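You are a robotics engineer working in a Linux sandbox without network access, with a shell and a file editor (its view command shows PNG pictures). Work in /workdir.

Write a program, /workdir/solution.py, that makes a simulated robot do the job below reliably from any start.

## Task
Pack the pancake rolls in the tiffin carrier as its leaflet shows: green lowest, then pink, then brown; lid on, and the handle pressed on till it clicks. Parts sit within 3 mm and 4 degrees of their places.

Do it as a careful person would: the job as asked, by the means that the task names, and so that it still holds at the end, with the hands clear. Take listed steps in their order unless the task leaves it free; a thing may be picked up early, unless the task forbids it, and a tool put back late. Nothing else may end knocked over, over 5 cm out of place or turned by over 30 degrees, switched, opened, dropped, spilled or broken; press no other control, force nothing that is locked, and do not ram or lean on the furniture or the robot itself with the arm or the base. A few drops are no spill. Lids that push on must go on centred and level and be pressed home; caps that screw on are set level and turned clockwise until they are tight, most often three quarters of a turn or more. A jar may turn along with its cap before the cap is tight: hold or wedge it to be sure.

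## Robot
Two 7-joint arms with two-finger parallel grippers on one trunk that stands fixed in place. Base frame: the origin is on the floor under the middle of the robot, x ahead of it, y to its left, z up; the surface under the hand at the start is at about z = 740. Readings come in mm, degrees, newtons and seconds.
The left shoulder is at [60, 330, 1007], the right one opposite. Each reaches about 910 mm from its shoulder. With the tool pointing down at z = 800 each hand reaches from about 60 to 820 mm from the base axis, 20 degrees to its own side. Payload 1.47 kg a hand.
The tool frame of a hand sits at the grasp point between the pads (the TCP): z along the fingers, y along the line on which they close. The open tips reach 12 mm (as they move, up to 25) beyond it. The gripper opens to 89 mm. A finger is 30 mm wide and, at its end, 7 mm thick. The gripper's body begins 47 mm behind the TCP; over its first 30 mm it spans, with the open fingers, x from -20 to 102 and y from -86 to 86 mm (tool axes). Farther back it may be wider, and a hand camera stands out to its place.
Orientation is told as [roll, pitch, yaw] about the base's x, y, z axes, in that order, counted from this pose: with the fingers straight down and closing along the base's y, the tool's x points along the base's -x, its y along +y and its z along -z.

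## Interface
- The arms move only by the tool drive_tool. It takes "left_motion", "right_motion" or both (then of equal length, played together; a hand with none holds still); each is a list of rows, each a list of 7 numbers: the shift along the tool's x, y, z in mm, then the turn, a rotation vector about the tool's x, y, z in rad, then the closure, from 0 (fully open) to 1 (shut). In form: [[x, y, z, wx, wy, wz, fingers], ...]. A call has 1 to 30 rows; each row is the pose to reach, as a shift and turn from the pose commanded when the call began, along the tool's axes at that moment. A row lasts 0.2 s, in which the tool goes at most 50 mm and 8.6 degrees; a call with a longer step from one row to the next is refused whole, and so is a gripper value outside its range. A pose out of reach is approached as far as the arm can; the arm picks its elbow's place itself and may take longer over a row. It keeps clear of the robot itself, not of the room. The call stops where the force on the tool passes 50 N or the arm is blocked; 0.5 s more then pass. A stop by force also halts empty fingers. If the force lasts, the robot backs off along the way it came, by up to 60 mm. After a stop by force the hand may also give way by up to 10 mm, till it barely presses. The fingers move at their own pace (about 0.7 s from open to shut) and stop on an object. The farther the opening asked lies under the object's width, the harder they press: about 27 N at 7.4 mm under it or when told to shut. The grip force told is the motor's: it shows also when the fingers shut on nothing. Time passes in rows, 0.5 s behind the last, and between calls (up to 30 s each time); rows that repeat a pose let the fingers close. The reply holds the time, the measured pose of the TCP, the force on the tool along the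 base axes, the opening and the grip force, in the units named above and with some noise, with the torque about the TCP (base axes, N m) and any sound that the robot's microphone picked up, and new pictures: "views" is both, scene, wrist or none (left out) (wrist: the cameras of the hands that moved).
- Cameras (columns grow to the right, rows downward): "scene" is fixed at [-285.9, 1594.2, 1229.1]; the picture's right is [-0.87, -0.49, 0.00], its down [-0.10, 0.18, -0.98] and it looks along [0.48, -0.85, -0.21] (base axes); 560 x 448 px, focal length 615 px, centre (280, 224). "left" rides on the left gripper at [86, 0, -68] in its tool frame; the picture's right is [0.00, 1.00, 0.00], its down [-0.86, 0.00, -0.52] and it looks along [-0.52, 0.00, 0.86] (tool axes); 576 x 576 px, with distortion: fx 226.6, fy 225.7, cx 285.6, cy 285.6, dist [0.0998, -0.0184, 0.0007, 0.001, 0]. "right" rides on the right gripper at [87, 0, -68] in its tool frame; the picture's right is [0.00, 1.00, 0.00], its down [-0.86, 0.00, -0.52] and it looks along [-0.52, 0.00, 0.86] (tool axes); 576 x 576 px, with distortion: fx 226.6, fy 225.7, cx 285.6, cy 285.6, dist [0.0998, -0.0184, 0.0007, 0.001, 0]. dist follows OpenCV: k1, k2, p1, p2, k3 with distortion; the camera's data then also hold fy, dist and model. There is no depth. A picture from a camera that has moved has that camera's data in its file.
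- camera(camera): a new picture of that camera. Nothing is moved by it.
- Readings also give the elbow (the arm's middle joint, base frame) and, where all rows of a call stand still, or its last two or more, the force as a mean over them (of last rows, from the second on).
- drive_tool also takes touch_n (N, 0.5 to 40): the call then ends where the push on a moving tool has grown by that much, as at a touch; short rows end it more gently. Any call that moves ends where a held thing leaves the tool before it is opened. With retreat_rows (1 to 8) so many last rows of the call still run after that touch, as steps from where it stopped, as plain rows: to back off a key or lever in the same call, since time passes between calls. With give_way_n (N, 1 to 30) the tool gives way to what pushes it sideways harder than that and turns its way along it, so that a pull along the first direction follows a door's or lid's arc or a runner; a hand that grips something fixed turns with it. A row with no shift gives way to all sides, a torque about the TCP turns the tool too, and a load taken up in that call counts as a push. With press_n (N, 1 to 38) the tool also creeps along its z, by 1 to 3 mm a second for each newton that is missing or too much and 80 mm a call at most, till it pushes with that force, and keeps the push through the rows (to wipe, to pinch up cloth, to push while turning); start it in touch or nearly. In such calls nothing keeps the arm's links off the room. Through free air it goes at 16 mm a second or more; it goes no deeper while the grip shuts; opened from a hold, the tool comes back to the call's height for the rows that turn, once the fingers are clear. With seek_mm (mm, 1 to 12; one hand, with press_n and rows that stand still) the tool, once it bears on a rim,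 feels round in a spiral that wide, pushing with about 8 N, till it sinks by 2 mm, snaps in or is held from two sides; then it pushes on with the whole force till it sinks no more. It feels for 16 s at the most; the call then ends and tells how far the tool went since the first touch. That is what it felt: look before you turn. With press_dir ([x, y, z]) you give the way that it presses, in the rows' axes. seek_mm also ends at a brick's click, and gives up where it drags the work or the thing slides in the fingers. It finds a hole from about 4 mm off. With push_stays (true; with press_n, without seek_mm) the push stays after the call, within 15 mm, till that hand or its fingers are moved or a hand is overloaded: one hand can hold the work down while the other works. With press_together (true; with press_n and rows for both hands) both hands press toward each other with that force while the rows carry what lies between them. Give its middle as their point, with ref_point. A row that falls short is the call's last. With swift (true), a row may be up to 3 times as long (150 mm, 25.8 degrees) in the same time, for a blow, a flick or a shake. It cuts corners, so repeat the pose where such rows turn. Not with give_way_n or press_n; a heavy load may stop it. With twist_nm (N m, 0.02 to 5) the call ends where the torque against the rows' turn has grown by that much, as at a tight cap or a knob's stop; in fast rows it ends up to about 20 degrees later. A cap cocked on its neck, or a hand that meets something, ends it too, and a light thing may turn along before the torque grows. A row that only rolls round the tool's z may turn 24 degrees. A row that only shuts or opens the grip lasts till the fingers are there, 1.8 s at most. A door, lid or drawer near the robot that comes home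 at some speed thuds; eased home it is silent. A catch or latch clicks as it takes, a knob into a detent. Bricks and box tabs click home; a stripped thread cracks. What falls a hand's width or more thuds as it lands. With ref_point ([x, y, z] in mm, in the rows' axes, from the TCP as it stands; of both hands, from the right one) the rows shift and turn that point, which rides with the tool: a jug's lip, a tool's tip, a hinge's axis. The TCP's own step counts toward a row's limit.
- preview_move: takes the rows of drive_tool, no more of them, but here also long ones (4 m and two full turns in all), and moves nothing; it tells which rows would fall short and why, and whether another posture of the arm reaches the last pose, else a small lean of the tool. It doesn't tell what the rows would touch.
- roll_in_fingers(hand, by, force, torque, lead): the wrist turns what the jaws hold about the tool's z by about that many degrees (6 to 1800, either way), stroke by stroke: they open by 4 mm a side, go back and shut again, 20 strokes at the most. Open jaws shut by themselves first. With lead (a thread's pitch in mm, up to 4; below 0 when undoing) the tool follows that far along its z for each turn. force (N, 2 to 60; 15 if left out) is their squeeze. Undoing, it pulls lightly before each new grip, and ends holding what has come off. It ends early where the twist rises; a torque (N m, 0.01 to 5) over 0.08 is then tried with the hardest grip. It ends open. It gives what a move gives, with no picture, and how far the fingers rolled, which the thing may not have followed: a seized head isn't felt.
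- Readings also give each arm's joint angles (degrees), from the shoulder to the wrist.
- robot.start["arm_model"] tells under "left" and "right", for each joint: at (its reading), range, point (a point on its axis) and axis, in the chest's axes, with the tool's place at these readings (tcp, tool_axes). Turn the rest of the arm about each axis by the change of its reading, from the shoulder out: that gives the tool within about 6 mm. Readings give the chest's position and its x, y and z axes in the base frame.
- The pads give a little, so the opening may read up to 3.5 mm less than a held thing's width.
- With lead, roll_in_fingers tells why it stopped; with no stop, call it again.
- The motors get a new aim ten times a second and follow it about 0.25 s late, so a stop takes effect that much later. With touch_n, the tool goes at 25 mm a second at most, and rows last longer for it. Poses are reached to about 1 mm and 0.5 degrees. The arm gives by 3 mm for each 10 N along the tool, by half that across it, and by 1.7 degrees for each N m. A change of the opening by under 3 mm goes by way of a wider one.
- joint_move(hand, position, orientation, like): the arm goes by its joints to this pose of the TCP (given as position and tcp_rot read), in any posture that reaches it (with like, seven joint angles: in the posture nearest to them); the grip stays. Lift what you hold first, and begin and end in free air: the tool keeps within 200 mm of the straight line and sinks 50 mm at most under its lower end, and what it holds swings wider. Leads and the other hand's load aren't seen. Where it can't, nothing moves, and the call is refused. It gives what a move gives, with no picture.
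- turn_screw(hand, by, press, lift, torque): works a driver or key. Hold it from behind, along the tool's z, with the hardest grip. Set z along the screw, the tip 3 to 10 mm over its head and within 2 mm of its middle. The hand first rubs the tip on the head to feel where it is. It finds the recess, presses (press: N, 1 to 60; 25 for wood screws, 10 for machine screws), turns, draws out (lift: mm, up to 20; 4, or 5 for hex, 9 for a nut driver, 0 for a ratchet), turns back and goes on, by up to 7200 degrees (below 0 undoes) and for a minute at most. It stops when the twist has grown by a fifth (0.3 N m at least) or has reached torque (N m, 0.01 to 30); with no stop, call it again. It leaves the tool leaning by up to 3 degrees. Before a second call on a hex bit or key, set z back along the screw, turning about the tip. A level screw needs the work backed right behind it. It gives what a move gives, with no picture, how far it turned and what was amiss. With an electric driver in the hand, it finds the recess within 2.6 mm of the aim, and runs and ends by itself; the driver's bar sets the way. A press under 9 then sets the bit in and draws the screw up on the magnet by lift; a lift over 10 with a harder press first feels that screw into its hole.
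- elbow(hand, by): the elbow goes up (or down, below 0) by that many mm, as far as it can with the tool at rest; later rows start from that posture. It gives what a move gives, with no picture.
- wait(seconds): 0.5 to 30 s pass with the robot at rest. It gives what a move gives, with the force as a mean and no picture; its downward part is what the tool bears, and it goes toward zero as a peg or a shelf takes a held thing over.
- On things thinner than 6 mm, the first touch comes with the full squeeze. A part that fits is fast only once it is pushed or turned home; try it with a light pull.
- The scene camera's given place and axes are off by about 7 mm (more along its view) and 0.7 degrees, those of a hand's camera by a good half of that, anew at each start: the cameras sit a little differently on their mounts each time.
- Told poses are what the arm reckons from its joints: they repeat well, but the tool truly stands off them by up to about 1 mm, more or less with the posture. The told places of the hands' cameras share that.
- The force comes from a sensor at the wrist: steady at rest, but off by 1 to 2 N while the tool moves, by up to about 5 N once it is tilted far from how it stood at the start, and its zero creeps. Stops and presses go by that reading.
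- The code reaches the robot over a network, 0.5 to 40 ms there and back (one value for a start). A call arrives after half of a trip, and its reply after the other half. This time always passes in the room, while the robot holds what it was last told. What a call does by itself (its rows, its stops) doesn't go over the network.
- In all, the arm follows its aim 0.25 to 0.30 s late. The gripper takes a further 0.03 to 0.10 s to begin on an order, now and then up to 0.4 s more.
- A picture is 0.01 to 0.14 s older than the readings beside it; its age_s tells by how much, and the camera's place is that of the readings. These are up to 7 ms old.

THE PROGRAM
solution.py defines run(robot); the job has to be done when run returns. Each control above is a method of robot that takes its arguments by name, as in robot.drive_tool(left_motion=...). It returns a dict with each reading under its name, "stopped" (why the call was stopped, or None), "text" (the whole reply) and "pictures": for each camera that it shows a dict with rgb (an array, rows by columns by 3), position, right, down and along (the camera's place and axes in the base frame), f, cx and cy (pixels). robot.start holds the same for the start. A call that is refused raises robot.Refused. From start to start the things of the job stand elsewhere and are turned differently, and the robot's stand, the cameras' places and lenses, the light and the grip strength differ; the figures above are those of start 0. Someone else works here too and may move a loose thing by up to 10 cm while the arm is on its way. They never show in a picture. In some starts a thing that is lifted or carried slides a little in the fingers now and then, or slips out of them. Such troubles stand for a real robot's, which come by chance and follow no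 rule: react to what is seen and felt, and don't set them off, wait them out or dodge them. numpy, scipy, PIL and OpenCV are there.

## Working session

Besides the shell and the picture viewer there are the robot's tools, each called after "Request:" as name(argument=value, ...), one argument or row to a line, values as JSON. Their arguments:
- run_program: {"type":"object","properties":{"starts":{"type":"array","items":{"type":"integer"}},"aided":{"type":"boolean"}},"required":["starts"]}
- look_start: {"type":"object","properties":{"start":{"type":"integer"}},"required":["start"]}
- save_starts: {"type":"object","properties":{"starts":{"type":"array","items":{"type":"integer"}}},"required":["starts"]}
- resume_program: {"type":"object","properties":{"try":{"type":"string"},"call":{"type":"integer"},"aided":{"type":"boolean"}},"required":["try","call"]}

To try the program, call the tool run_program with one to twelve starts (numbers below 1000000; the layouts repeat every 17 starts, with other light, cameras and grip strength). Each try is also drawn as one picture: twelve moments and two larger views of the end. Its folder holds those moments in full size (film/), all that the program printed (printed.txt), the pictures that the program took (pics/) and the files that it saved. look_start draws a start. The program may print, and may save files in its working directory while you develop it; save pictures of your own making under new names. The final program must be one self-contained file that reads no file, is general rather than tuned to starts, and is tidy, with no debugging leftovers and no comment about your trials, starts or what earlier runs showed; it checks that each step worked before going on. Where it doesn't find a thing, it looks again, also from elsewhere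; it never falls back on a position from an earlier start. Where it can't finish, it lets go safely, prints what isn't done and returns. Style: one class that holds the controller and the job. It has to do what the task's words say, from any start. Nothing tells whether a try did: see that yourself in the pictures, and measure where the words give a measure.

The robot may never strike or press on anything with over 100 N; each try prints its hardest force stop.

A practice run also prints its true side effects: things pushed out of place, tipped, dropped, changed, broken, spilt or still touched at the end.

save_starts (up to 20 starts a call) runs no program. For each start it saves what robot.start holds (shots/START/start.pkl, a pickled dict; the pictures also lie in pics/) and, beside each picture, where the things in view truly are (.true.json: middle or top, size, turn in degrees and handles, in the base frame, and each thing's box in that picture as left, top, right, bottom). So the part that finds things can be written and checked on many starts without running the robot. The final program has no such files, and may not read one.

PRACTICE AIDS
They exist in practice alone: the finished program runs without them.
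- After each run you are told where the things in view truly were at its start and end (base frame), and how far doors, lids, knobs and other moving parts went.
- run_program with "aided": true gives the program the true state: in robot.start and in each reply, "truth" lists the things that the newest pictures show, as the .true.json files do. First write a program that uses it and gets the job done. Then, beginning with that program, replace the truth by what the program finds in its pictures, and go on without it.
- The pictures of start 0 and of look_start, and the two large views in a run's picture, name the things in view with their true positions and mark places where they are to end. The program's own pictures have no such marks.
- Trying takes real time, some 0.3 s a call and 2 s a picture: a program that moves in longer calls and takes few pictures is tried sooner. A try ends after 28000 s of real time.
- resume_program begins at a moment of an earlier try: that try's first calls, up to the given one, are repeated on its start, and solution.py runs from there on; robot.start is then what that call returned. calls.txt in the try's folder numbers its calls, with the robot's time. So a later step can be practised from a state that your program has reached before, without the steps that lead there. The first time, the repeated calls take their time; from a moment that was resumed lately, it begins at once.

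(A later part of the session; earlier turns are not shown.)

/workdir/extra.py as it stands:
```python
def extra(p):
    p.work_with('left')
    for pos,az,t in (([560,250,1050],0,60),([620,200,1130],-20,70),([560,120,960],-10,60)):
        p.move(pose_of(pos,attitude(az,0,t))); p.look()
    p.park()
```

```bash
cd /workdir && cat src/60_watch.py src/80_job.py dev.py
```

```text
    # ---------------------------------------------------------------- keeping track of parts

    def survey(self):
        """Calibrates both cameras and finds every part."""
        for self.hand in SIDE:
            self.unwind()
        views = []
        for hand in ("right", "left"):
            self.work_with(hand)
            views += self.calibrate()
            self.learn_table_colour([view for view in views if view.hand == hand])
        self.find_table(views)
        for kind in PARTS:
            poses = self.candidates(kind, views)
            for thing in self.of_kind(kind):
                self.identify(thing, poses, views)

    def look_at(self, points, height=170.0, axes=None, unlike=None):
        """Takes a picture from the handiest pose over the posts that shows the points past the fingers."""
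        middle = points.mean(axis=0)
        now = self.coordinates(pose_of(middle, self.tool[:3, :3] if axes is None else axes))
        ahead = bearing(middle - SHOULDER[self.hand])
        turns = [now[3:], *block((now[3], ahead - 50, ahead, ahead + 50), [0], (0, 20, 35, 50))]
        offsets = block(range(-150, 151, 30), range(-150, 151, 30), [height])
        if unlike:
            offsets = offsets[norm((middle + offsets - unlike.camera[:3, 3])[:, :2], axis=1) > 100]
        options = sorted(itertools.product(turns, offsets),
                         key=lambda option: norm(option[0] - now[3:]) * (3 if self.load else 1) + norm(option[1][:2]))
        best, most = None, -1.0
        for turn, offset in options:
            axes = attitude(*turn)
            tool = pose_of(middle + offset - axes @ CAMERA_IN_TOOL, axes)
            tool = shifted(tool, max(8 - self.headroom(tool), 0) * UP)
            x, y, z = (sight := apply(inv(tool), points) - CAMERA_IN_TOOL).T
            shown = (x < 0.2 * z) & (x > -0.95 * z) & (abs(y) < 0.9 * np.hypot(x, z))
            if self.load and shown.mean() > most + 0.08:
                probes = CAMERA_IN_TOOL + unit(sight)[:, None] * np.arange(30, 180, 3)[:, None]
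                shown &= distance_to(SimpleNamespace(kind=self.load.kind, pose=self.in_hand), probes).min(axis=1) > 3
            if shown.mean() > most + 0.08 and self.strain(tool, self.hand) < 0.8 and self.free_room([tool]) > 15:
                best, most = tool, shown.mean()
                if most > 0.92:
                    break
        if best is None:
            raise RuntimeError("the camera cannot be brought there")
        self.travel(best)
        return self.look()

    def whereabouts(self, thing, last_seen, views):
        """Poses at which a lost part may be. It may also have fallen onto the carrier."""
        top = self.stack[-1]
        if thing is top:
            return self.candidates(thing.kind, views, TABLE_Z if last_seen is None else last_seen[2, 3])
        poses = self.candidates(thing.kind, views)
        if self.frame.pose is not None and (top.kind == "tin" or thing.kind == "tin"):
            floor = (self.seats(thing.kind)[0] @ inv(PARTS[thing.kind].stance))[2, 3]
            poses = [pose for pose in self.candidates(thing.kind, views, floor) if self.in_carrier(pose)] + poses
        return poses

    def search(self, thing):
        """Looks for a part that is not where it was believed to be: near there first, then all over the table."""
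        places = [] if thing.pose is None else [np.r_[thing.pose[:2, 3], TABLE_Z]]
        places += sorted(block((430, 680), (-330, -100, 130, 400), [TABLE_Z]),
                         key=lambda place: norm(place - (places or [self.tool[:3, 3]])[0]))
        last_seen, thing.pose = thing.pose, None
        for place in places:
            views = []
            with suppress(RuntimeError):
                if not self.load and place[1] * SIDE[self.hand] < -300:
                    self.work_with(OTHER[self.hand])
                views.append(self.look_at(place + ring(140, 0, 24), height=340))
                if self.identify(thing, self.whereabouts(thing, last_seen, views), views):
                    views.append(self.look_at(apply(thing.pose, PARTS[thing.kind].corners), unlike=views[0]))
                    self.confirm(thing, views, RESTING if among(thing, self.stack) else FALLEN)
                    self.settle(thing)
            if thing.pose is not None:
                return views
        raise LookupError(f"the {thing.kind} is nowhere to be seen")

    def take_stock(self):
        """Looks for each part of the job whose place is not known."""
        for thing in self.things:
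            if thing.pose is None and (thing is self.frame or PARTS[thing.kind].openings):
                self.search(thing)

    def settle(self, thing):
        """Puts a part that was measured to lie about flat on the table or a tray exactly so."""
        rest = self.floor_under(thing.pose[:3, 3]) + PARTS[thing.kind].stance[2, 3]
        if max(abs(thing.pose[2, 3] - rest), np.radians(tilt_of(thing.pose)) * PARTS[thing.kind].radius) < 2.5:
            thing.pose = pose_of(np.r_[thing.pose[:2, 3], rest], yaw=yaw_of(thing.pose))

    def still_there(self, thing, view):
        """False if a view ought to show a part and does not."""
        believed = thing.pose
        there = self.share_visible(thing, view) < 0.3 or self.confirm(thing, [view], enough=0.25)
        there, thing.pose = there and gap(believed, thing.pose)[0] < 8, believed
        return there

    def missing_near(self, thing, view):
        """The loose parts around a part that a view shows to have gone."""
        return [other for other in self.others(thing) if PARTS[other.kind].openings
                and not self.in_carrier(other.pose) and gap(other.pose, thing.pose)[0] < 230
                and self.share_visible(other, view) > 0.6 and not self.still_there(other, view)]

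    def follow_carrier(self, views):
        """Refines the carrier's pose by its top part and its posts, and tells whether the views show it there."""
        top, before = self.stack[-1], self.stack[-1].pose
        if not self.confirm(top, views, freedom=(4, 4, 1, 0.3, 0.3, 3)):
            return False
        top.pose = upright(top.pose)
        if top is not self.unchecked:
            for thing in self.stack[:-1] + self.packed_rolls:
                thing.pose = top.pose @ inv(upright(before)) @ thing.pose
        if top.kind in ("tin", "lid"):
            self.fit(self.frame, views, (0.2, 0.2, 0.2, 0.02, 0.02, 0.3), (5, 3, 2, 2))
        return True

    def locate_carrier(self, axes=None):
        """Gives views from where the carrier shows well. If it has been moved, it is found anew."""
        top, before = self.stack[-1], self.stack[-1].pose
        height = PARTS[top.kind].skin[:, 2].max() if top is not self.frame else 0
        views = [self.look_at(apply(before, ring(85, height, 24)), axes=axes)]
        if self.follow_carrier(views):
            return views
        carrier = [(thing, inv(before) @ thing.pose) for thing in self.others(self.load) if self.in_carrier(thing.pose)]
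        for thing, _ in carrier:
            thing.pose = before if thing is top else None
        found = before
        try:
            views = self.search(top)
            found = pose_of(top.pose[:3, 3], yaw=yaw_of(before) + wrap(yaw_of(top.pose) - yaw_of(before), 180))
        finally:
            for thing, relative in carrier:
                thing.pose = found @ relative
        if top.kind == "lid":
            self.best_turn(self.frame, views)
        raise RuntimeError("the carrier has been moved")

    def holds(self, thing):
        """Whether the fingers press on something as wide as a part."""
        width = PARTS[thing.kind].openings[2]
        return abs(self.reading("grip_width") - width) < 3.5 and self.reading("grip_force") > 0.3

    def check_load(self, view):
        """Measures how the load sits in the fingers. If it has left them, it is looked for."""
        load = self.load
        freedom = PINCHED if load.kind in LAYERS else LOOSE
        if self.confirm(load, [view], freedom, (24, 16, 10, 6, 4, 3, 2), enough=0.3 if self.holds(load) else 0.45):
            self.in_hand = inv(view.tool) @ load.pose
        elif not self.holds(load):
            self.load = None
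            self.search(load)
            if load.kind in ("tin", "lid") and self.in_carrier(load.pose):
                self.stack.append(load)
                self.unchecked = load
            raise RuntimeError(f"the {load.kind} has left the hand")

    # ---------------------------------------------------------------- the job

    def loose(self, kind):
        """The parts of a kind that are not packed yet."""
        return [thing for thing in self.of_kind(kind) if not among(thing, self.stack + self.packed_rolls)]

    def move_aside(self, thing):
        """Takes a part to lay it on a free spot, where it is out of the way and easier to take."""
        cost, hand, grip = self.best_grip(thing, self.free_seats(thing), cramped=True)
        if cost == np.inf:
            raise LookupError(f"no hand can take the {thing.kind}")
        self.pick_up(thing, hand, grip, self.put_aside)

    def fetch(self, thing, plan, errand):
        """Picks a part up as planned. Where no grip would get it to its seat, it is laid elsewhere first."""
        cost, hand, grip = plan
        if cost < np.inf:
            self.pick_up(thing, hand, grip, errand)
        else:
            self.move_aside(thing)

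    def hemmed_in(self):
        """A loose part that would be hard to take once all the tins are stacked beside it, if there is one."""
        def ease(thing):
            return min(awkward + self.taking(thing, hand, grip) for hand in SIDE for grip, awkward in grips(thing.kind))

        near = [thing for thing in self.others() if thing.kind in (*LAYERS, "handle")
                and not self.in_carrier(thing.pose) and gap(thing.pose, self.frame.pose)[0] < 220]
        self.things += [SimpleNamespace(kind="tin", pose=shifted(self.frame.pose, (BASE_HEIGHT + TIN_HEIGHT * level) * UP))
                        for level in range(3)]
        hard = next((thing for thing in near if ease(thing) > 4), None)
        del self.things[-3:]
        return hard

    def misfit(self, thing, seats):
        """How far a part is off the nearest of the seats, as a share of what the task allows."""
        seat = min(seats, key=lambda seat: gap(thing.pose, seat)[1])
        angle = tilt_of(thing.pose) if thing.kind == "lid" else gap(thing.pose, seat)[1]
        return max(norm((thing.pose - seat)[:2, 3]) / 3, angle / 4)

    def add_part(self, kind):
        """Tells whether a tin, the lid or the handle is seen to be on. If not, one is fetched."""
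        self.locate_carrier()
        if self.unchecked:
            thing, self.unchecked = self.stack.pop(), None
            if kind == "handle" or self.misfit(thing, self.seats(kind)) < 1.1:
                self.stack.append(thing)
                return True
        thing = min(self.loose(kind), key=lambda thing: (not self.in_carrier(thing.pose), norm(thing.pose[:2, 3])))
        if kind == "tin" and (neighbour := self.hemmed_in()):
            self.move_aside(neighbour)
        else:
            errand = {"tin": self.thread_tin, "lid": self.set_lid, "handle": self.press_handle}[kind]
            self.fetch(thing, self.best_grip(thing, self.seats(kind)), errand)
        return False

    def bedded(self, colour):
        """Looks into the top tin, and gives the rolls that lie right there by their beds."""
        views = self.locate_carrier()
        inside, right = [roll for roll in self.loose(colour) if self.in_carrier(roll.pose)], {}
        for roll in inside:
            seen = self.confirm(roll, views)
            misfit, bed = min((self.misfit(roll, self.seats(colour, bed)), bed) for bed in BEDS)
            if not seen or misfit > 2:
                self.search(roll)
            elif misfit < (1.0 if bed and len(inside) == len(BEDS) else 0.87):
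                right[bed] = roll
        return right

    def add_rolls(self, colour):
        """Tells whether three rolls are seen to lie right in the top tin. If not, one is fetched."""
        right = self.bedded(colour)
        beds = [bed for bed in BEDS if bed not in right]
        rolls = [roll for roll in self.loose(colour) if not among(roll, right.values())]
        if not beds:
            self.packed_rolls += right.values()
        elif 0 in right:
            self.move_aside(right[0])
        else:
            plans = {(index, bed): self.best_grip(roll, self.seats(colour, bed))
                     for index, roll in enumerate(rolls) for bed in beds}
            first = min(itertools.permutations(range(len(rolls))), key=lambda order: (
                not self.in_carrier(rolls[order[0]].pose), sum(min(plans[pair][0], 30) for pair in zip(order, beds))))[0]
            self.fetch(rolls[first], plans[first, beds[0]], partial(self.lay_roll, beds[0]))
        return not beds

    def complete(self, kind):
        """Works at one step of the leaflet till it is seen to be done."""
        step, rounds = (self.add_rolls, 24) if kind in LAYERS else (self.add_part, 16)
        for _ in range(rounds):
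            try:
                self.take_stock()
                if self.load:
                    self.errand()
                elif step(kind):
                    return
            except (RuntimeError, self.robot.Refused) as mishap:
                print(f"Once more: {mishap}.")
        raise LookupError("too many attempts went wrong")

    def withdraw(self):
        """Sets down what the hand still holds, on a free spot or else right where it is, and clears the hand."""
        troubles = (RuntimeError, LookupError, self.robot.Refused)
        with suppress(*troubles):
            if self.load:
                self.put_aside()
        with suppress(*troubles):
            if self.load:
                self.lower(shifted(self.load.pose, (TABLE_Z - self.load.pose[2, 3]) * UP), beyond=0, force=2)
                self.let_go(self.load.pose)
            self.park()

    def pack(self):
        steps = [kind for colour in LAYERS for kind in ("tin", colour)] + ["lid", "handle"]
        try:
            self.survey()
            while steps:
                self.complete(steps[0])
                steps.pop(0)
            print("The carrier is packed.")
        except (RuntimeError, LookupError, self.robot.Refused) as reason:
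            print(f"Not done: {', '.join(steps)} ({reason}).")
        self.withdraw()


def run(robot):
    TiffinPacker(robot).pack()


# ---- development hooks
import pickle, time, traceback, builtins, os
np.set_printoptions(precision=1, suppress=True, linewidth=200)
_N={'carrier frame':'frame','enamel tin':'tin','enamel lid':'lid','carrier handle':'handle','green pancake roll':'green','pink pancake roll':'pink','brown pancake roll':'brown'}
_LOG=open('log.txt','w'); _REC=[]; _SUM=[]
def _log(*a): print(*a,file=_LOG,flush=True)
class _Robot:
    def __init__(s,r): s.r=r; s.start=r.start; s.Refused=r.Refused; s.n=0; s.truth=[]; s.ey=0; s.t=0
    def __getattr__(s,name):
        def call(**k):
            s.n+=1; d=getattr(s.r,name)(**k); s.t=d.get('time',s.t)
            if name=='camera': s.truth=d.get('truth') or []; return d
            h=k.get('hand') or ('left' if 'left_motion' in k else 'right'); s.ey=min(s.ey,d['right_elbow'][1]) if s.n>5 else 0
            ex=[l[:110] for l in d['text'].splitlines() if not l.startswith(('left_','right_','left joints','right joints','chest','time','truth'))]
            _log('     #%d t%.0f %s %s'%(s.n,s.t,name[:5],h[0]),len(k.get(h+'_motion',[])),{a:b for a,b in k.items() if 'motion' not in a and a!='hand'} or '',np.array(d[h+'_position']),np.array(d[h+'_tcp_rot']),'F',np.array(d[h+'_ft_force']),'w',d[h+'_grip_width'],d[h+'_grip_force'],'J',np.array(d[h+'_joint angles']).astype(int),ex or '')
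            return d
        return call
def _err(p,th):
    c=[t for t in p.robot.truth if _N.get(t['name'])==th.kind]
    if not c or th.pose is None: return ''
    mid=apply(th.pose,[0,0,{'tin':22.5,'lid':18,'handle':34.3,'frame':90}.get(th.kind,0)])
    t=min(c,key=lambda t:norm(t['centre']-mid))
    return 'err %s yaw %.1f tilt %.1f/%s'%(mid-t['centre'],0 if th.kind=='lid' else wrap(yaw_of(th.pose)-t['yaw'],180),tilt_of(th.pose),t['tilt'])
def _state(p):
    T=p.robot.truth; f=[t for t in T if t['name']=='carrier frame']
    if not f: return ''
    F=pose_of([*f[0]['centre'][:2],0],yaw=f[0]['yaw'])
    return 'frame %s %d '%(f[0]['centre'][:2],f[0]['yaw'])+' '.join('%s(%.1f,%.1f,%d|%d,%d)'%(_N[t['name']][:2],*apply(inv(F),t['centre']),0 if 'lid' in t['name'] else wrap(t['yaw']-f[0]['yaw'],90),t['tilt']) for t in sorted(T,key=lambda t:t['centre'][2]) if t['name'] in _N and t is not f[0] and norm(apply(inv(F),t['centre'])[:2])<75)
class Dev(TiffinPacker):
    def look(p):
        v=super().look(); v.n=p.robot.n
        _REC.append(dict(view=SimpleNamespace(**{k:x for k,x in vars(v).items() if k not in('rgb','free')}),truth=p.robot.truth,things=[(t.kind,t.pose) for t in p.things],load=next((i for i,t in enumerate(p.things) if t is p.load),None),mount=p.mount,colour=p.table_colour,corner=p.corner))
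        _log('   #%d LOOK'%v.n,_state(p)); return v
    def fit(p,th,views,*a,**k):
        b=th.pose; r=super().fit(th,views,*a,**k)
        if p.quiet is not None: p.quiet.append(float(r)); return r
        _log('   fit',th.kind,[v.n for v in views],'sup %.2f'%r,th.pose[:3,3],'%.1f'%yaw_of(th.pose),'moved %.1f %.1f'%gap(b,th.pose),_err(p,th) if views[0].n==_REC[-1]['view'].n else ''); return r
    def still_there(p,th,v):
        p.quiet=[]; r=super().still_there(th,v); q=p.quiet; p.quiet=None
        if q and (not r or max(q)<.5): _log('   still_there',th.kind,r,np.round(q,2).tolist())
        return r
    quiet=None
    def misfit(p,th,seats):
        r=super().misfit(th,seats)
        if r<5: _log('   misfit',th.kind,'%.2f'%r,apply(inv(p.stack[-1].pose),th.pose[:3,3]))
        return r
def _trace(name):
    f=getattr(TiffinPacker,name)
    def g(p,*a,**k):
        _log('>',name,*[getattr(x,'kind',x if isinstance(x,(str,int,float)) else '') for x in a],p.coordinates(a[0].pose@a[2]) if name=='pick_up' else '')
        try: return f(p,*a,**k)
        except Exception as e:
            if not hasattr(e,'seen'): e.seen=1; _log('!!',name,repr(e)); _SUM.append('#%d %s'%(p.robot.n,str(e)[:70]))
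            raise
    setattr(Dev,name,g)
for _n in 'survey complete add_part add_rolls pick_up search locate_carrier check_load put_aside lay_roll thread_tin set_lid press_handle let_go move_aside stand_up'.split():
    if hasattr(TiffinPacker,_n): _trace(_n)
def run(robot):
    p=Dev(_Robot(robot)); t0=time.process_time()
    try:
        p.pack()
        if 'extra' in globals(): extra(p)
    except Exception: _log(traceback.format_exc()); print(traceback.format_exc()[-600:])
    p.robot.camera(camera='scene'); _log('END',_state(p),_SUM,'calls',p.robot.n,'pics',len(_REC),'t',p.robot.t,'cpu %.0f'%(time.process_time()-t0),'elbow',p.robot.ey)
    pickle.dump(_REC,open('rec.pkl','wb'))
```

```bash
cd /workdir && cat src/70_handle.py; cat ed.py lf.sh resume.py
```

```text
    # ---------------------------------------------------------------- choosing grips

    def seats(self, kind, bed=0):
        """The poses in which a part sits right on the top of the carrier."""
        top = self.stack[-1].pose
        if kind in LAYERS:
            return [top @ pose_of([BED_PITCH * bed, 0, TIN_FLOOR + ROLL_MIDDLE], yaw=yaw) for yaw in (90, -90)]
        if kind == "lid":
            return [top @ pose_of((TIN_HEIGHT - LID_PLUG) * UP, yaw=yaw) for yaw in range(0, 360, 45)]
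        height = POST_HEIGHT - SOCKET_DEPTH if kind == "handle" else BASE_HEIGHT + TIN_HEIGHT * (len(self.stack) - 1)
        return [upright(self.frame.pose) @ pose_of(height * UP, yaw=yaw) for yaw in (0, 180)]

    def way_down(self, kind, seat):
        """A part's pose before it goes down to its seat, and where it is let go."""
        inward = (self.stack[-1].pose[:3, 3] - seat[:3, 3]) * [1, 1, 0]
        if not self.in_carrier(seat):
            return shifted(seat, 50 * UP), shifted(seat, 2 * UP)
        if kind in LAYERS:
            return shifted(seat, 50 * UP + 0.28 * inward), shifted(seat, 10 * UP + 0.043 * inward)
        return shifted(seat, (self.frame.pose[2, 3] + POST_HEIGHT + 14 - seat[2, 3]) * UP), seat

    def difficulty(self, hand, tools, opening, thing, room_wanted):
        """How tight and how strained it is for a hand to pass these poses; infinite if it cannot."""
        strain = max(self.strain(tool, hand) for tool in tools)
        if strain > 1:
            return np.inf
        points = self.hand_points(tools, hand, opening)
        points[:, 2] = points[:, 2].clip(self.floor_under(tools[0][:3, 3]) + 5)
        room = self.room_for(points, thing)
        return np.inf if room < 0.1 else strain ** 2 + 4 * np.exp(-room / room_wanted)

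    def taking(self, thing, hand, grip):
        """The difficulty of taking a part. It grows with each earlier attempt of the same sort."""
        tool = thing.pose @ grip
        tools = [tool, backed_off(tool, 20), backed_off(tool, HOVER), shifted(tool, HOVER * UP)]
        repeats = sum(norm((tool - tried)[:3, 3]) < 25 and gap(tool, tried)[1] < 20 for tried in self.attempts[hand])
        return repeats + self.difficulty(hand, tools, self.opening_for(thing), thing, 2.0)

    def opening_for(self, thing):
        """How wide the fingers go round a part: only just wide enough where it lies in the carrier."""
        return PARTS[thing.kind].openings[3 if self.in_carrier(thing.pose) else 0]

    def in_carrier(self, pose):
        return norm((pose - self.frame.pose)[:2, 3]) < POST_RADIUS - 15

    def setting(self, thing, hand, grip, seats):
        """The difficulty of the easiest of the seats, and that seat's index."""
        costs = []
        for seat in seats:
            above, down = (pose @ grip for pose in self.way_down(thing.kind, seat))
            tools = [down, shifted(down, (above - down)[:3, 3] / 3), above]
            costs.append(self.difficulty(hand, tools, np.mean(PARTS[thing.kind].openings[2:]), thing, 1.5))
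        return min(costs), int(np.argmin(costs))

    def best_grip(self, thing, seats, cramped=False):
        """The cost, hand and grip of the easiest way to take a part to one of the seats."""
        ways = grips(thing.kind, cramped or self.in_carrier(thing.pose))
        takes = sorted(((awkward + self.taking(thing, hand, grip), hand, grip) for hand in SIDE for grip, awkward in ways),
                       key=lambda take: take[0])
        best = (np.inf, None, None)
        for cost, hand, grip in takes:
            if cost >= best[0]:
                break
            cost += self.setting(thing, hand, grip, seats)[0]
            if cost < best[0]:
                best = (cost, hand, grip)
        return best

    def free_seats(self, thing):
        """Poses on the roomiest spot of the table that both hands reach."""
        def room(place):
            points = place + np.vstack([ring(radius, 9, 24) for radius in (0, 35, 70, 105, 140)])
            return min(distance_to(other, points).clip(None, 25).mean() for other in self.others(thing))

        place = max(block(range(380, 561, 30), range(-180, 181, 30), [TABLE_Z]),
                    key=lambda place: room(place) - norm(place[:2] - [470, 0]) / 100)
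        return [pose_of(place, yaw=yaw_of(self.frame.pose) + yaw) @ PARTS[thing.kind].stance
                for yaw in (90, -90, 45, -45, 135, -135, 0, 180)]

    # ---------------------------------------------------------------- taking and setting down

    def pick_up(self, thing, hand, grip, errand):
        """Takes a part, after a last look at it from right above. The errand is what is to be done with it."""
        self.work_with(hand)
        self.opening[hand] = self.opening_for(thing)
        self.attempts[hand].append(thing.pose @ grip)
        self.travel(backed_off(thing.pose @ grip, HOVER))
        believed, above, view = thing.pose, self.tool, self.look()
        seen = self.confirm(thing, [view], searches=(18, 12, 8, 5, 3, 2))
        missing = self.missing_near(thing, view) if seen else [thing]
        for other in missing:
            self.search(other)
        if missing or gap(believed, thing.pose)[0] > 10:
            raise RuntimeError(f"something has been moved at the {thing.kind}")
        self.settle(thing)
        tool = thing.pose @ grip
        if self.move(backed_off(tool, 35), tool, step=5, touch_n=3) and gap(self.tool, tool)[0] > 3:
            self.move(above)
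            raise RuntimeError(f"the fingers met something beside the {thing.kind}")
        self.set_opening(PARTS[thing.kind].openings[1])
        if not self.holds(thing):
            self.set_opening(self.opening_for(thing))
            self.move(above)
            self.search(thing)
            raise RuntimeError(f"the fingers missed the {thing.kind}")
        self.load, self.in_hand, self.errand = thing, inv(grip), errand
        self.carry(self.way_down(thing.kind, thing.pose)[0], step=12)

    def carry(self, *poses, **options):
        """Moves the load straight through poses of its own, and tells why it stopped short, if it did."""
        return self.move(*(pose @ inv(self.in_hand) for pose in poses), **options)

    def lower(self, pose, beyond, force):
        """Lowers the load to a pose and slowly a little beyond. Gives how far over the pose it comes to rest."""
        if not self.carry(shifted(pose, 8 * UP), step=5, touch_n=4):
            self.carry(shifted(pose, -beyond * UP), step=1.5, touch_n=force)
        return self.load.pose[2, 3] - pose[2, 3]

    def let_go(self, seat):
        """Opens the fingers just enough, and draws them back along themselves."""
        load, self.load = self.load, None
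        load.pose = seat
        self.set_opening(PARTS[load.kind].openings[3])
        self.move(backed_off(self.tool, 40), step=10)

    def seat_for_load(self, seats):
        cost, index = self.setting(self.load, self.hand, inv(self.in_hand), seats)
        return seats[index] if cost < np.inf else None

    def put_aside(self):
        """Sets the load down on a free spot of the table."""
        self.check_load(self.look())
        seats = self.free_seats(self.load)
        seat = next((seat for seat in seats if self.seat_for_load([seat]) is not None), None)
        if seat is None:
            raise RuntimeError(f"there is no room for the {self.load.kind}")
        self.travel(self.way_down(self.load.kind, seat)[0] @ inv(self.in_hand))
        self.lower(seat, beyond=0, force=2)
        self.let_go(seat)

    def bring_over(self, bed=0):
        """Brings the load over its seat, looks at both once more, and gives the seat."""
        def chosen_seat():
            seat = self.seat_for_load(self.seats(kind, bed))
            if seat is None:
                self.errand = self.put_aside
                raise RuntimeError(f"the {kind} needs another grip")
            return seat

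        kind = self.load.kind
        self.check_load(self.look())
        views = self.locate_carrier((chosen_seat() @ inv(self.in_hand))[:3, :3])
        planned = chosen_seat()
        self.travel(self.way_down(kind, planned)[0] @ inv(self.in_hand))
        view = self.look()
        self.check_load(view)
        if not (self.still_there(self.stack[-1], view) and self.follow_carrier([view, *views])):
            raise RuntimeError("the carrier has been moved")
        return min(self.seats(kind, bed), key=lambda seat: gap(seat, planned)[1])

    def leave_on_carrier(self, seat):
        self.unchecked = self.load
        self.stack.append(self.load)
        self.let_go(seat)

    def lay_roll(self, bed):
        seat = self.bring_over(bed)
        above, down = self.way_down(self.load.kind, seat)
        fingers = apply(down @ inv(self.in_hand), hand_shape(round(PARTS[self.load.kind].openings[3])).points)
        fingers = fingers[fingers[:, 2] < seat[2, 3] + 11]
        sink = next((sink for sink in np.arange(9.5, 0, -0.5)
                     if distance_to(self.stack[-1], fingers - sink * UP).min(initial=9) > 0.4), 0)
        down = shifted(down, -sink * UP)
        if self.carry(above, down, step=4, touch_n=2) and gap(self.load.pose, down)[0] > 4:
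            self.carry(above, step=10)
            raise RuntimeError("the roll met something on its way into the tin")
        self.let_go(seat)

    def thread_tin(self):
        """Lowers a tin with its lugs over the posts. Where a lug lands on a post, it tries beside that."""
        seat = self.bring_over()
        above = self.way_down("tin", seat)[0]
        tips = shifted(seat, (self.frame.pose[2, 3] + POST_HEIGHT - LUG_HEIGHT - seat[2, 3]) * UP)
        self.carry(above, step=5)
        for slide in (0, 1.5, -1.5, 3, -3):
            if self.lower(tips @ pose_of([slide, 0, 0]), beyond=14, force=3) < -11:
                break
            self.carry(shifted(self.load.pose, 8 * UP), step=5)
        if self.load.pose[2, 3] > tips[2, 3] - 11 or self.lower(seat @ pose_of([slide, 0, 0]), beyond=3, force=3) > 8:
            self.carry(above, step=10, touch_n=8)
            raise RuntimeError("the tin did not go down the posts")
        self.leave_on_carrier(seat)

    def set_lid(self):
        seat = self.bring_over()
        above = self.way_down("lid", seat)[0]
        self.carry(above, step=5)
        if self.lower(seat, beyond=5, force=6) > 3:
            self.carry(above, step=10)
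            raise RuntimeError("the lid did not go home")
        self.leave_on_carrier(seat)

    def press_handle(self):
        """Feels the handle's sockets onto the posts, presses till they click, and tries them with a light pull."""
        seat = self.bring_over()
        above = self.way_down("handle", seat)[0]
        self.sounds.clear()
        self.carry(above, step=5)
        if self.lower(shifted(seat, SOCKET_DEPTH * UP), beyond=8, force=3) > -4:
            self.drive([self.tool] * 5, press_n=8, press_dir=(-self.tool[2, :3]).tolist(), seek_mm=5)
        self.carry(shifted(self.load.pose, (seat[2, 3] - 8 - self.load.pose[2, 3]) * UP), step=1, touch_n=14)
        home = self.sounds or self.load.pose[2, 3] < seat[2, 3] + 1
        fast = self.carry(shifted(self.load.pose, 10 * UP), step=0.7, touch_n=3)
        if not (home and fast):
            self.carry(shifted(self.load.pose, 20 * UP), step=2, touch_n=6)
            raise RuntimeError("the handle did not click")
        self.leave_on_carrier(seat)
def sub(f,*pairs):
    import glob
    f=glob.glob(f'/workdir/src/{f}*')[0]; s=open(f).read()
    for a,b in zip(pairs[::2],pairs[1::2]):
        assert s.count(a)==1,(f,s.count(a),a)
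        s=s.replace(a,b)
    open(f,'w').write(s)
def meth(f,name,new):
    import glob,re
    f=glob.glob(f'/workdir/src/{f}*')[0]; s=open(f).read()
    m=re.search(r'(    @\w+\n)?    def '+name+r'\(.*?(?=\n    def |\n    @|\n    # ---|\n\ndef |\Z)',s,re.S); assert m,name
    open(f,'w').write(s[:m.start()]+new.lstrip('\n')+s[m.end()+(0 if new else 1):])
#!/bin/bash
/workdir/lg.sh $1 $2 $3 ${4:-170} | grep -v elbow | sed -E 's/ J \[[^]]*\]//; s/LOOK frame \[[^]]*\] -?[0-9]+/LOOK/' | grep -v "^> \(check\|add_\|locate\|let_go\)"
"""resume.py RUN CALL [extra.py]: builds solution.py that restores the packer's beliefs at that look."""
from lab import *
import base64
run,n=sys.argv[1],int(sys.argv[2]); RV=runviews(run); r=RV[n][0]; last=RV[max(RV)][0]
st=pickle.load(open('shots/%d/start.pkl'%(int(run.split('start')[1])%17),'rb'))
S=dict(things=[None if q is None else q.tolist() for k,q in r['things']],load=r['load'],mount={h:m.tolist() for h,m in last['mount'].items()},colour={h:m.tolist() for h,m in last['colour'].items()},corner=last['corner'].tolist(),hand=r['view'].hand,start={k:st[k] for k in('arm_model','chest position')})
code='''
_S=%r
def _restore(p):
    p.robot.start={**p.robot.start,**_S['start']}; p.state=p.robot.start; p.hand=_S['hand']; p.robot.n=%d
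    p.mount={h:np.array(m) for h,m in _S['mount'].items()}; p.table_colour={h:np.float32(m) for h,m in _S['colour'].items()}; p.corner=np.array(_S['corner'])
    p.on_table=(MAP[...,0]<p.corner[0])&(MAP[...,0]>p.corner[0]-750)&(MAP[...,1]>p.corner[1])
    p.opening={h:p.state[h+'_grip_width'] for h in SIDE}
    for t,q in zip(p.things,_S['things']): t.pose=None if q is None else np.array(q)
    if _S['load'] is not None:
        p.load=p.things[_S['load']]; p.in_hand=inv(p.tool)@p.load.pose; p.opening[p.hand]=PARTS[p.load.kind].openings[1]
        p.errand={'tin':p.thread_tin,'lid':p.set_lid,'handle':p.press_handle}.get(p.load.kind,p.put_aside)
    ins=sorted([t for t in p.others(p.frame,p.load) if p.in_carrier(t.pose) and PARTS[t.kind].openings],key=lambda t:t.pose[2,3])
    p.stack+=[t for t in ins if t.kind not in LAYERS]; p.packed_rolls=[t for t in ins if t.kind in LAYERS and t.pose[2,3]<p.stack[-1].pose[2,3]]
    p.skip=[0,1,3,5,7,8][len(p.stack)-1]
    if 'before' in globals(): before(p)
_c=Dev.complete
def _complete(p,k):
    p.skip-=1
    if p.skip<0: _c(p,k)
Dev.survey=_restore; Dev.complete=_complete
'''%(json.loads(json.dumps(S,default=lambda o:o.tolist())),n)
open('solution.py','w').write(''.join(open(f).read() for f in sorted(glob.glob('src/*.py'))+['dev.py'])+code+''.join(open(f).read() for f in sys.argv[3:]))
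```

```bash
cd /workdir && cat lg.sh; cat st.py; ./lg.sh 016_start6 352 362 260; echo; ./lg.sh 016_start15 282 300 260
```

```text
#!/bin/bash
# lg.sh RUN FROMCALL TOCALL
awk -v a=$2 -v b=$3 '{if(match($0,/^ +#[0-9]+/)){s=substr($0,RSTART,RLENGTH);gsub(/[ #]/,"",s);n=s+0} if(n>=a&&n<=b)print}' /workdir/runs/$1/log.txt | sed -E "s/ +/ /g; s/\[ /[/g; s/ \]/]/g; s/'touch_n': //; s/stopped in row ([0-9]+) \((left|right) hand\): the force on the tool changed by as much as was asked[^']*/TOUCH\1/; s/drive //; s/\. / /g; s/\.\]/]/g; s/'stops so far: [0-9]+',? ?//" | cut -c1-${4:-200}
"""Statistics of roll grips and drops from logs: st.py RUNGLOB"""
from lab import *
import re
def nums(s): return [float(x) for x in re.findall(r'-?\d+\.?\d*',s)]
def drives(l):
    m=re.match(r' +#(\d+) t\d+ drive (\w) \d+ (\{.*\})? *\[([^]]*)\] \[([^]]*)\] F \[([^]]*)\] w (\S+) (\S+)',l)
    if m: return SimpleNamespace(n=int(m[1]),h=m[2],T=pose_of(nums(m[4]),Rotation.from_euler('xyz',nums(m[5]),degrees=True).as_matrix()@FINGERS_DOWN),w=float(m[7]),f=float(m[8]),touch='as much as was asked' in l)
G=[];D=[]
for d in sorted(sum((glob.glob(f'runs/{a}') for a in sys.argv[1:]),[])):
    L=open(d+'/log.txt').read().splitlines(); dr=[]; fits={}; mode=None; rel=None; g=[]
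    for l in L:
        x=drives(l)
        if x: dr.append(x)
        m=re.match(r' +fit (\w+) \[[^]]*\] sup (\S+) \[([^]]*)\] (\S+)',l)
        if m: fits[m[1]]=(pose_of(nums(m[3]),yaw=float(m[4])),dr[-1].T)
        if l.startswith('> pick_up'): kind=l.split()[2]; mode='pick'
        if l.startswith(('> lay_roll','> put_aside')) and mode=='pick' and kind in LAYERS: g.append('%s%.1f/%.1f>%.1f'%(dr[-1].h,dr[-2].w,dr[-2].f,dr[-1].f)); mode=l.split()[1]
        if l.startswith('> let_go') and mode=='lay_roll':
            R,T=fits[kind]; tin=fits['tin'][0]; P=inv(tin)@dr[-1].T@inv(T)@R; A=inv(tin)@dr[-1].T; rel=(P[:3,3],A[:3,2],dr[-1],tin); mode=None
        m=re.match(r' +misfit (green|pink|brown) (\S+) \[([^]]*)\]',l)
        if m and rel and abs(nums(m[3])[0]-rel[0][0])<12:
            e=np.array(nums(m[3])); s=np.sign(rel[0][0]) if abs(rel[0][0])>20 else 1; t=np.sign(rel[1][1])
            D.append([int(d.split('start')[1]),rel[2].n,rel[0][0]*s,e[0]*s,(e[0]-rel[0][0])*s,rel[0][1]*t,e[1]*t,rel[0][2]-16,np.degrees(np.arcsin(rel[1][0]*s)),np.degrees(np.arcsin(rel[1][1]*t)),rel[2].touch]); rel=None
    if len(sys.argv)<3 and 'start' in sys.argv[1]: print(d[5:],' '.join(g))
    G+=[nums(x) for x in g]
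D=np.array(D); G=np.array(G); np.set_printoptions(precision=1); S=D[D[:,2]>20]; M=D[D[:,2]<=20]
if 'start' in sys.argv[1]: print('start n relx endx dx rely endy drop lean tilt touch'); print(S[np.argsort(S[:,7])])
np.set_printoptions(precision=2)
for n,X in (('side',S),('mid',M)): print(n,len(X),'mean',X[:,2:8].mean(0),'sd',X[:,2:8].std(0),'x',X[:,3].min(),X[:,3].max(),'y',X[:,6].min(),X[:,6].max())
print('grip force',np.percentile(G[:,1],[0,10,50,90,100]),'after lift',np.percentile(G[:,2],[0,10,50,90,100]))
 #352 t650 r 5 [409.4 -112.7 965.6] [13.9 18.4 -178.8] F [0.2 0.3 0.2] w 36.5 0.2 J [143 47 -112 135 26 57 15] 
 #353 t651 elbow r 0 {'by': 45.40984036659778} [409.6 -113 965.4] [13.9 18.3 -178.7] F [0.4 -0.4 0.3] w 36.5 0.1 J [154 32 -118 136 8 53 29] 
 #354 t652 r 2 [404.6 -119.1 965.1] [15.8 18.5 176.4] F [0.3 -0.5 0.2] w 36.5 0.1 J [151 34 -116 134 8 56 34] 
 #355 t658 r 7 {3} [404.3 -119.4 827.2] [15.8 18.5 176.4] F [0.3 -0.2 0.3] w 36.5 0.0 J [128 28 -85 144 7 33 44] 
 #356 LOOK frame [448.0, 41.0] -3 gr(42.1,-0.8,761|0,0) gr(-42.1,0.8,761|0,0) gr(0.0,0.0,761|0,0) ti(0.0,0.0,767|0,0) pi(1.9,1.1,806|0,0) pi(42.0,0.2,806|0,0) pi(-39.0,-1.0,806|1,0) ti(1.0,0.1,812|0,0) br(-40.0,-0.1,851|0,0) ti(1.0,0.1,857|1,0)
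 fit brown [356] sup 0.90 [423.6 -142.8 752.2] -9.5 moved 0.1 0.7 err [0.6 -1.8 0.2] yaw -0.5 tilt 0.0/0
 #357 t662 r 14 {3} [422.7 -136.6 773.7] [16.1 18 175.5] F [0.3 -0.3 0.4] w 36.5 0.1 J [108 31 -66 143 11 24 41] 
 #358 t664 r 2 [422.6 -136.6 773.8] [16.1 17.9 175.5] F [0.3 -0.2 0.6] w 18.8 10.9 J [108 31 -66 143 11 24 41] 
 #359 t665 r 2 [422.6 -136.6 773.8] [16.1 17.9 175.5] F [0.3 -0.2 0.4] w 35.5 0.1 J [108 31 -66 143 11 24 41] 
 #360 t666 r 3 [403.7 -120.1 826.4] [15.5 18.5 176.4] F [0.3 0 0.4] w 35.5 0.1 J [129 27 -86 144 6 32 44] 
> search brown 
 #361 t668 r 7 [361.8 -156.8 991.3] [15.5 18.5 176.5] F [0.4 -0.1 0.2] w 35.5 0.1 J [161 47 -128 141 14 63 25] 
 #362 LOOK frame [448.0, 41.0] -3 gr(42.1,-0.8,761|0,0) gr(-42.1,0.8,761|0,0) gr(0.0,0.0,761|0,0) ti(0.0,0.0,767|0,0) pi(1.9,1.1,806|0,0) pi(42.0,0.2,806|0,0) pi(-39.0,-1.0,806|1,0) ti(1.0,0.1,812|0,0) br(-40.0,-0.1,851|0,0) ti(1.0,0.1,857|1,0)
 fit brown [362] sup 0.10 [429.6 10.6 850.7] 179.5 moved 2.2 0.5 err [21.6 -32.4 -0.3] yaw -87.5 tilt 0.0/0
 fit brown [362] sup 0.10 [427.9 9.9 850.7] -180.0 moved 0.4 0.0 err [19.9 -33.1 -0.3] yaw -87.0 tilt 0.0/0
 fit brown [362] sup 0.61 [423.8 -144.4 752] 174.1 moved 1.4 5.9 err [0.8 -1.4 0] yaw 3.1 tilt 0.0/1
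 fit brown [362] sup 0.60 [423.8 -144.4 752] 174.0 moved 1.5 6.0 err [0.8 -1.4 0] yaw 3.0 tilt 0.0/1
 fit brown [362] sup 0.69 [321.9 -270.6 752] -137.0 moved 2.7 3.0 err [-101.1 -127.6 -0] yaw 52.0 tilt 0.0/1
 fit brown [362] sup 0.70 [321.9 -270.5 752] -137.0 moved 2.7 3.0 err [-101.1 -127.5 -0] yaw 52.0 tilt 0.0/1
 fit brown [362] sup 0.29 [287.4 -304.4 752] -132.7 moved 0.6 2.7 err [-135.6 -161.4 -0] yaw 56.3 tilt 0.0/1
 fit brown [362] sup 0.32 [286.8 -306 752] -130.5 moved 1.3 0.5 err [-136.2 -163 0] yaw 58.5 tilt 0.0/1
 fit brown [362] sup 0.16 [354.3 -241.7 752] -139.1 moved 2.5 0.9 err [-68.7 -98.7 -0] yaw 49.9 tilt 0.0/1
 fit brown [362] sup 0.16 [354.3 -241.6 752] -139.1 moved 2.5 0.9 err [-68.7 -98.6 -0] yaw 49.9 tilt 0.0/1
 fit brown [362] sup 0.15 [464.8 -153 756] -10.0 moved 4.1 0.0 err [41.8 -10 4] yaw -1.0 tilt 0.0/1
 fit brown [362] sup 0.14 [466.5 -150.1 756] -8.7 moved 1.0 1.3 err [43.5 -7.1 4] yaw 0.3 tilt 0.0/1
 fit brown [362] sup 0.17 [380.8 -132.3 752] -19.6 moved 2.5 0.4 err [-42.2 10.7 0] yaw -10.6 tilt 0.0/1
 fit brown [362] sup 0.18 [380.7 -132.4 752] -19.8 moved 2.5 0.2 err [-42.3 10.6 0] yaw -10.8 tilt 0.0/1

 #282 t534 r 4 {3} [442.8 -442.4 874.9] [-0.1 10.2 157.8] F [0.6 -0.3 0.2] w 35.5 0.0 J [112 18 -127 148 23 35 -11] 
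 #283 t536 elbow r 0 {'by': -33.58188837904421} [442.9 -442.3 874.8] [-0.1 10.1 157.8] F [0.3 -0.1 0.2] w 35.5 0.1 J [94 32 -109 146 44 43 -26] 
 #284 t538 r 3 {3} [441.6 -441.1 833] [-0.1 10.1 157.8] F [0.4 -0.1 0] w 35.5 0.1 J [86 26 -98 148 46 34 -27] 
 #285 LOOK frame [655.0, 6.0] -89 gr(41.0,1.3,761|1,0) gr(0.0,2.0,761|0,0) gr(-41.0,1.7,761|-1,0) ti(0.0,1.0,767|0,0) pi(-42.0,2.7,806|-2,0) pi(41.0,0.3,806|0,0) ti(0.0,2.0,812|-1,0)
 fit pink [285] sup 0.87 [454.4 -446.5 752.3] -22.3 moved 0.7 0.0 err [0.4 -0.5 0.3] yaw -0.3 tilt 0.0/0
 #286 t542 r 15 {3} [451 -445.3 774] [0 9.9 157.6] F [0.2 -0.2 0.3] w 35.5 0.1 J [58 23 -67 146 54 23 -33] 
 #287 t544 r 2 [451 -445.1 773.1] [0 9.9 157.6] F [0.4 -0.3 0.4] w 24.8 0.0 J [58 23 -66 146 55 23 -33] ['stopped in row 2 (right hand): the held thing left the tool; the commanded pose is now the measured one']
 #288 t545 r 2 [451 -445.2 773.1] [0 9.9 157.6] F [0.3 -0.4 0.6] w 24.8 0.2 J [58 23 -66 146 55 23 -33] 
 #289 t546 r 2 [451 -445.2 773.1] [0 9.9 157.6] F [0.4 -0.1 0.3] w 35.5 0.0 J [58 23 -66 146 55 23 -33] 
 #290 t547 elbow r 0 {'by': -24.999843251947553} [451.1 -445.3 773.3] [0 9.9 157.6] F [0.5 -0.2 0.1] w 35.5 0.1 J [64 33 -73 144 66 31 -40] 
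 #291 t548 r 3 [441.3 -440.7 832.8] [0 10 157.6] F [0.5 -0.3 0.2] w 35.5 0.0 J [84 33 -96 147 54 39 -32] 
> search pink 
 #292 t550 r 5 [420.5 -432.8 972.2] [0.1 15.2 158] F [0.8 -0.6 0] w 35.5 0.1 J [103 51 -128 145 46 62 -30] 
 #293 t551 elbow r 0 {'by': 41.54206128983203} [420.6 -433 972.5] [0 15 158] F [0.4 -0.3 0.3] w 35.5 0.0 J [118 39 -138 146 32 53 -18] 
 #294 t552 r 2 [401.6 -424.2 986.4] [-0.2 20.2 157.5] F [0.8 -0.6 0.3] w 35.5 0.1 J [124 48 -143 152 35 53 -19] 
 #295 LOOK frame [655.0, 6.0] -89 gr(41.0,1.3,761|1,0) gr(0.0,2.0,761|0,0) gr(-41.0,1.7,761|-1,0) ti(0.0,1.0,767|0,0) pi(-42.0,2.7,806|-2,0) pi(41.0,0.3,806|0,0) ti(0.0,2.0,812|-1,0)
 fit pink [295] sup 0.50 [454.6 -446.6 752] -19.7 moved 1.0 0.3 err [0.6 0.4 -0] yaw 2.3 tilt 0.0/0
 fit pink [295] sup 0.51 [454.6 -446.6 752] -19.7 moved 1.0 0.3 err [0.6 0.4 -0] yaw 2.3 tilt 0.0/0
 fit pink [295] sup 0.12 [411.4 -431.2 752] -19.3 moved 1.7 0.7 err [-42.6 15.8 -0] yaw 2.7 tilt 0.0/0
 fit pink [295] sup 0.11 [411.1 -431.1 752] -19.3 moved 2.0 0.7 err [-42.9 15.9 -0] yaw 2.7 tilt 0.0/0
 fit pink [295] sup 0.13 [497.4 -462.3 752] -19.7 moved 0.2 0.3 err [43.4 -15.3 -0] yaw 2.3 tilt 0.0/0
 fit pink [295] sup 0.13 [497.4 -462.3 752] -19.7 moved 0.3 0.3 err [43.4 -15.3 -0] yaw 2.3 tilt 0.0/0
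 #296 t554 r 5 [462.4 -334.6 967.1] [-0.1 20.1 157.5] F [0.1 -0.5 0.1] w 35.5 0.1 J [123 43 -126 145 39 48 -5] 
 #297 LOOK frame [655.0, 6.0] -89 gr(41.0,1.3,761|1,0) gr(0.0,2.0,761|0,0) gr(-41.0,1.7,761|-1,0) ti(0.0,1.0,767|0,0) pi(-42.0,2.7,806|-2,0) pi(41.0,0.3,806|0,0) ti(0.0,2.0,812|-1,0)
 fit pink [295, 297] sup 0.64 [454.1 -447.7 749] -22.8 moved 3.2 3.2 
 fit pink [295, 297] sup 0.65 [454.1 -447.7 749] -22.8 moved 3.2 3.2 
!! pick_up RuntimeError('the fingers missed the pink')
> add_rolls pink 
> locate_carrier 
 #298 t557 r 9 [568.8 -63.8 968.1] [0 20.1 157.5] F [0.4 -0.5 0.7] w 35.5 0.0 J [99 46 -85 104 38 58 27] 
 #299 t558 elbow r 0 {'by': 40.8553911928819} [568.4 -63.4 967.7] [-0.1 20.1 157.5] F [0.4 -0.3 0] w 35.5 0.1 J [97 34 -77 106 23 52 37] 
 #300 t559 r 4 [604.3 27.4 967.5] [-0.1 20.1 157.5] F [0.5 -0.1 0.2] w 35.5 0.0 J [82 45 -64 82 27 62 43] 
```

```bash
cd /workdir && ls runs; ls runs/016_start6; sed -n 355,362p runs/016_start6/calls.txt | cut -c1-600
```

```text
002_start1
003_start0
004_start0
005_start0
006_start0
007_start0
008_start0
009_start1
009_start10
009_start11
009_start13
009_start16
009_start7
010_start0
010_start1
010_start10
011_start1
012_start0
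012_start1
012_start10
013_start0
013_start1
013_start10
013_start13
013_start3
014_start0
014_start12
014_start2
014_start4
014_start5
014_start9
015_start4
016_start14
016_start15
016_start2
016_start26
016_start3
016_start5
016_start6
016_start8
calls.txt
film
film.png
log.txt
pics
printed.txt
rec.pkl
solution.py
355 658.2 s drive_tool
356 658.3 s camera
357 661.8 s drive_tool
358 663.6 s drive_tool
359 664.8 s drive_tool
360 665.9 s drive_tool
361 668.0 s drive_tool
362 668.0 s camera
```

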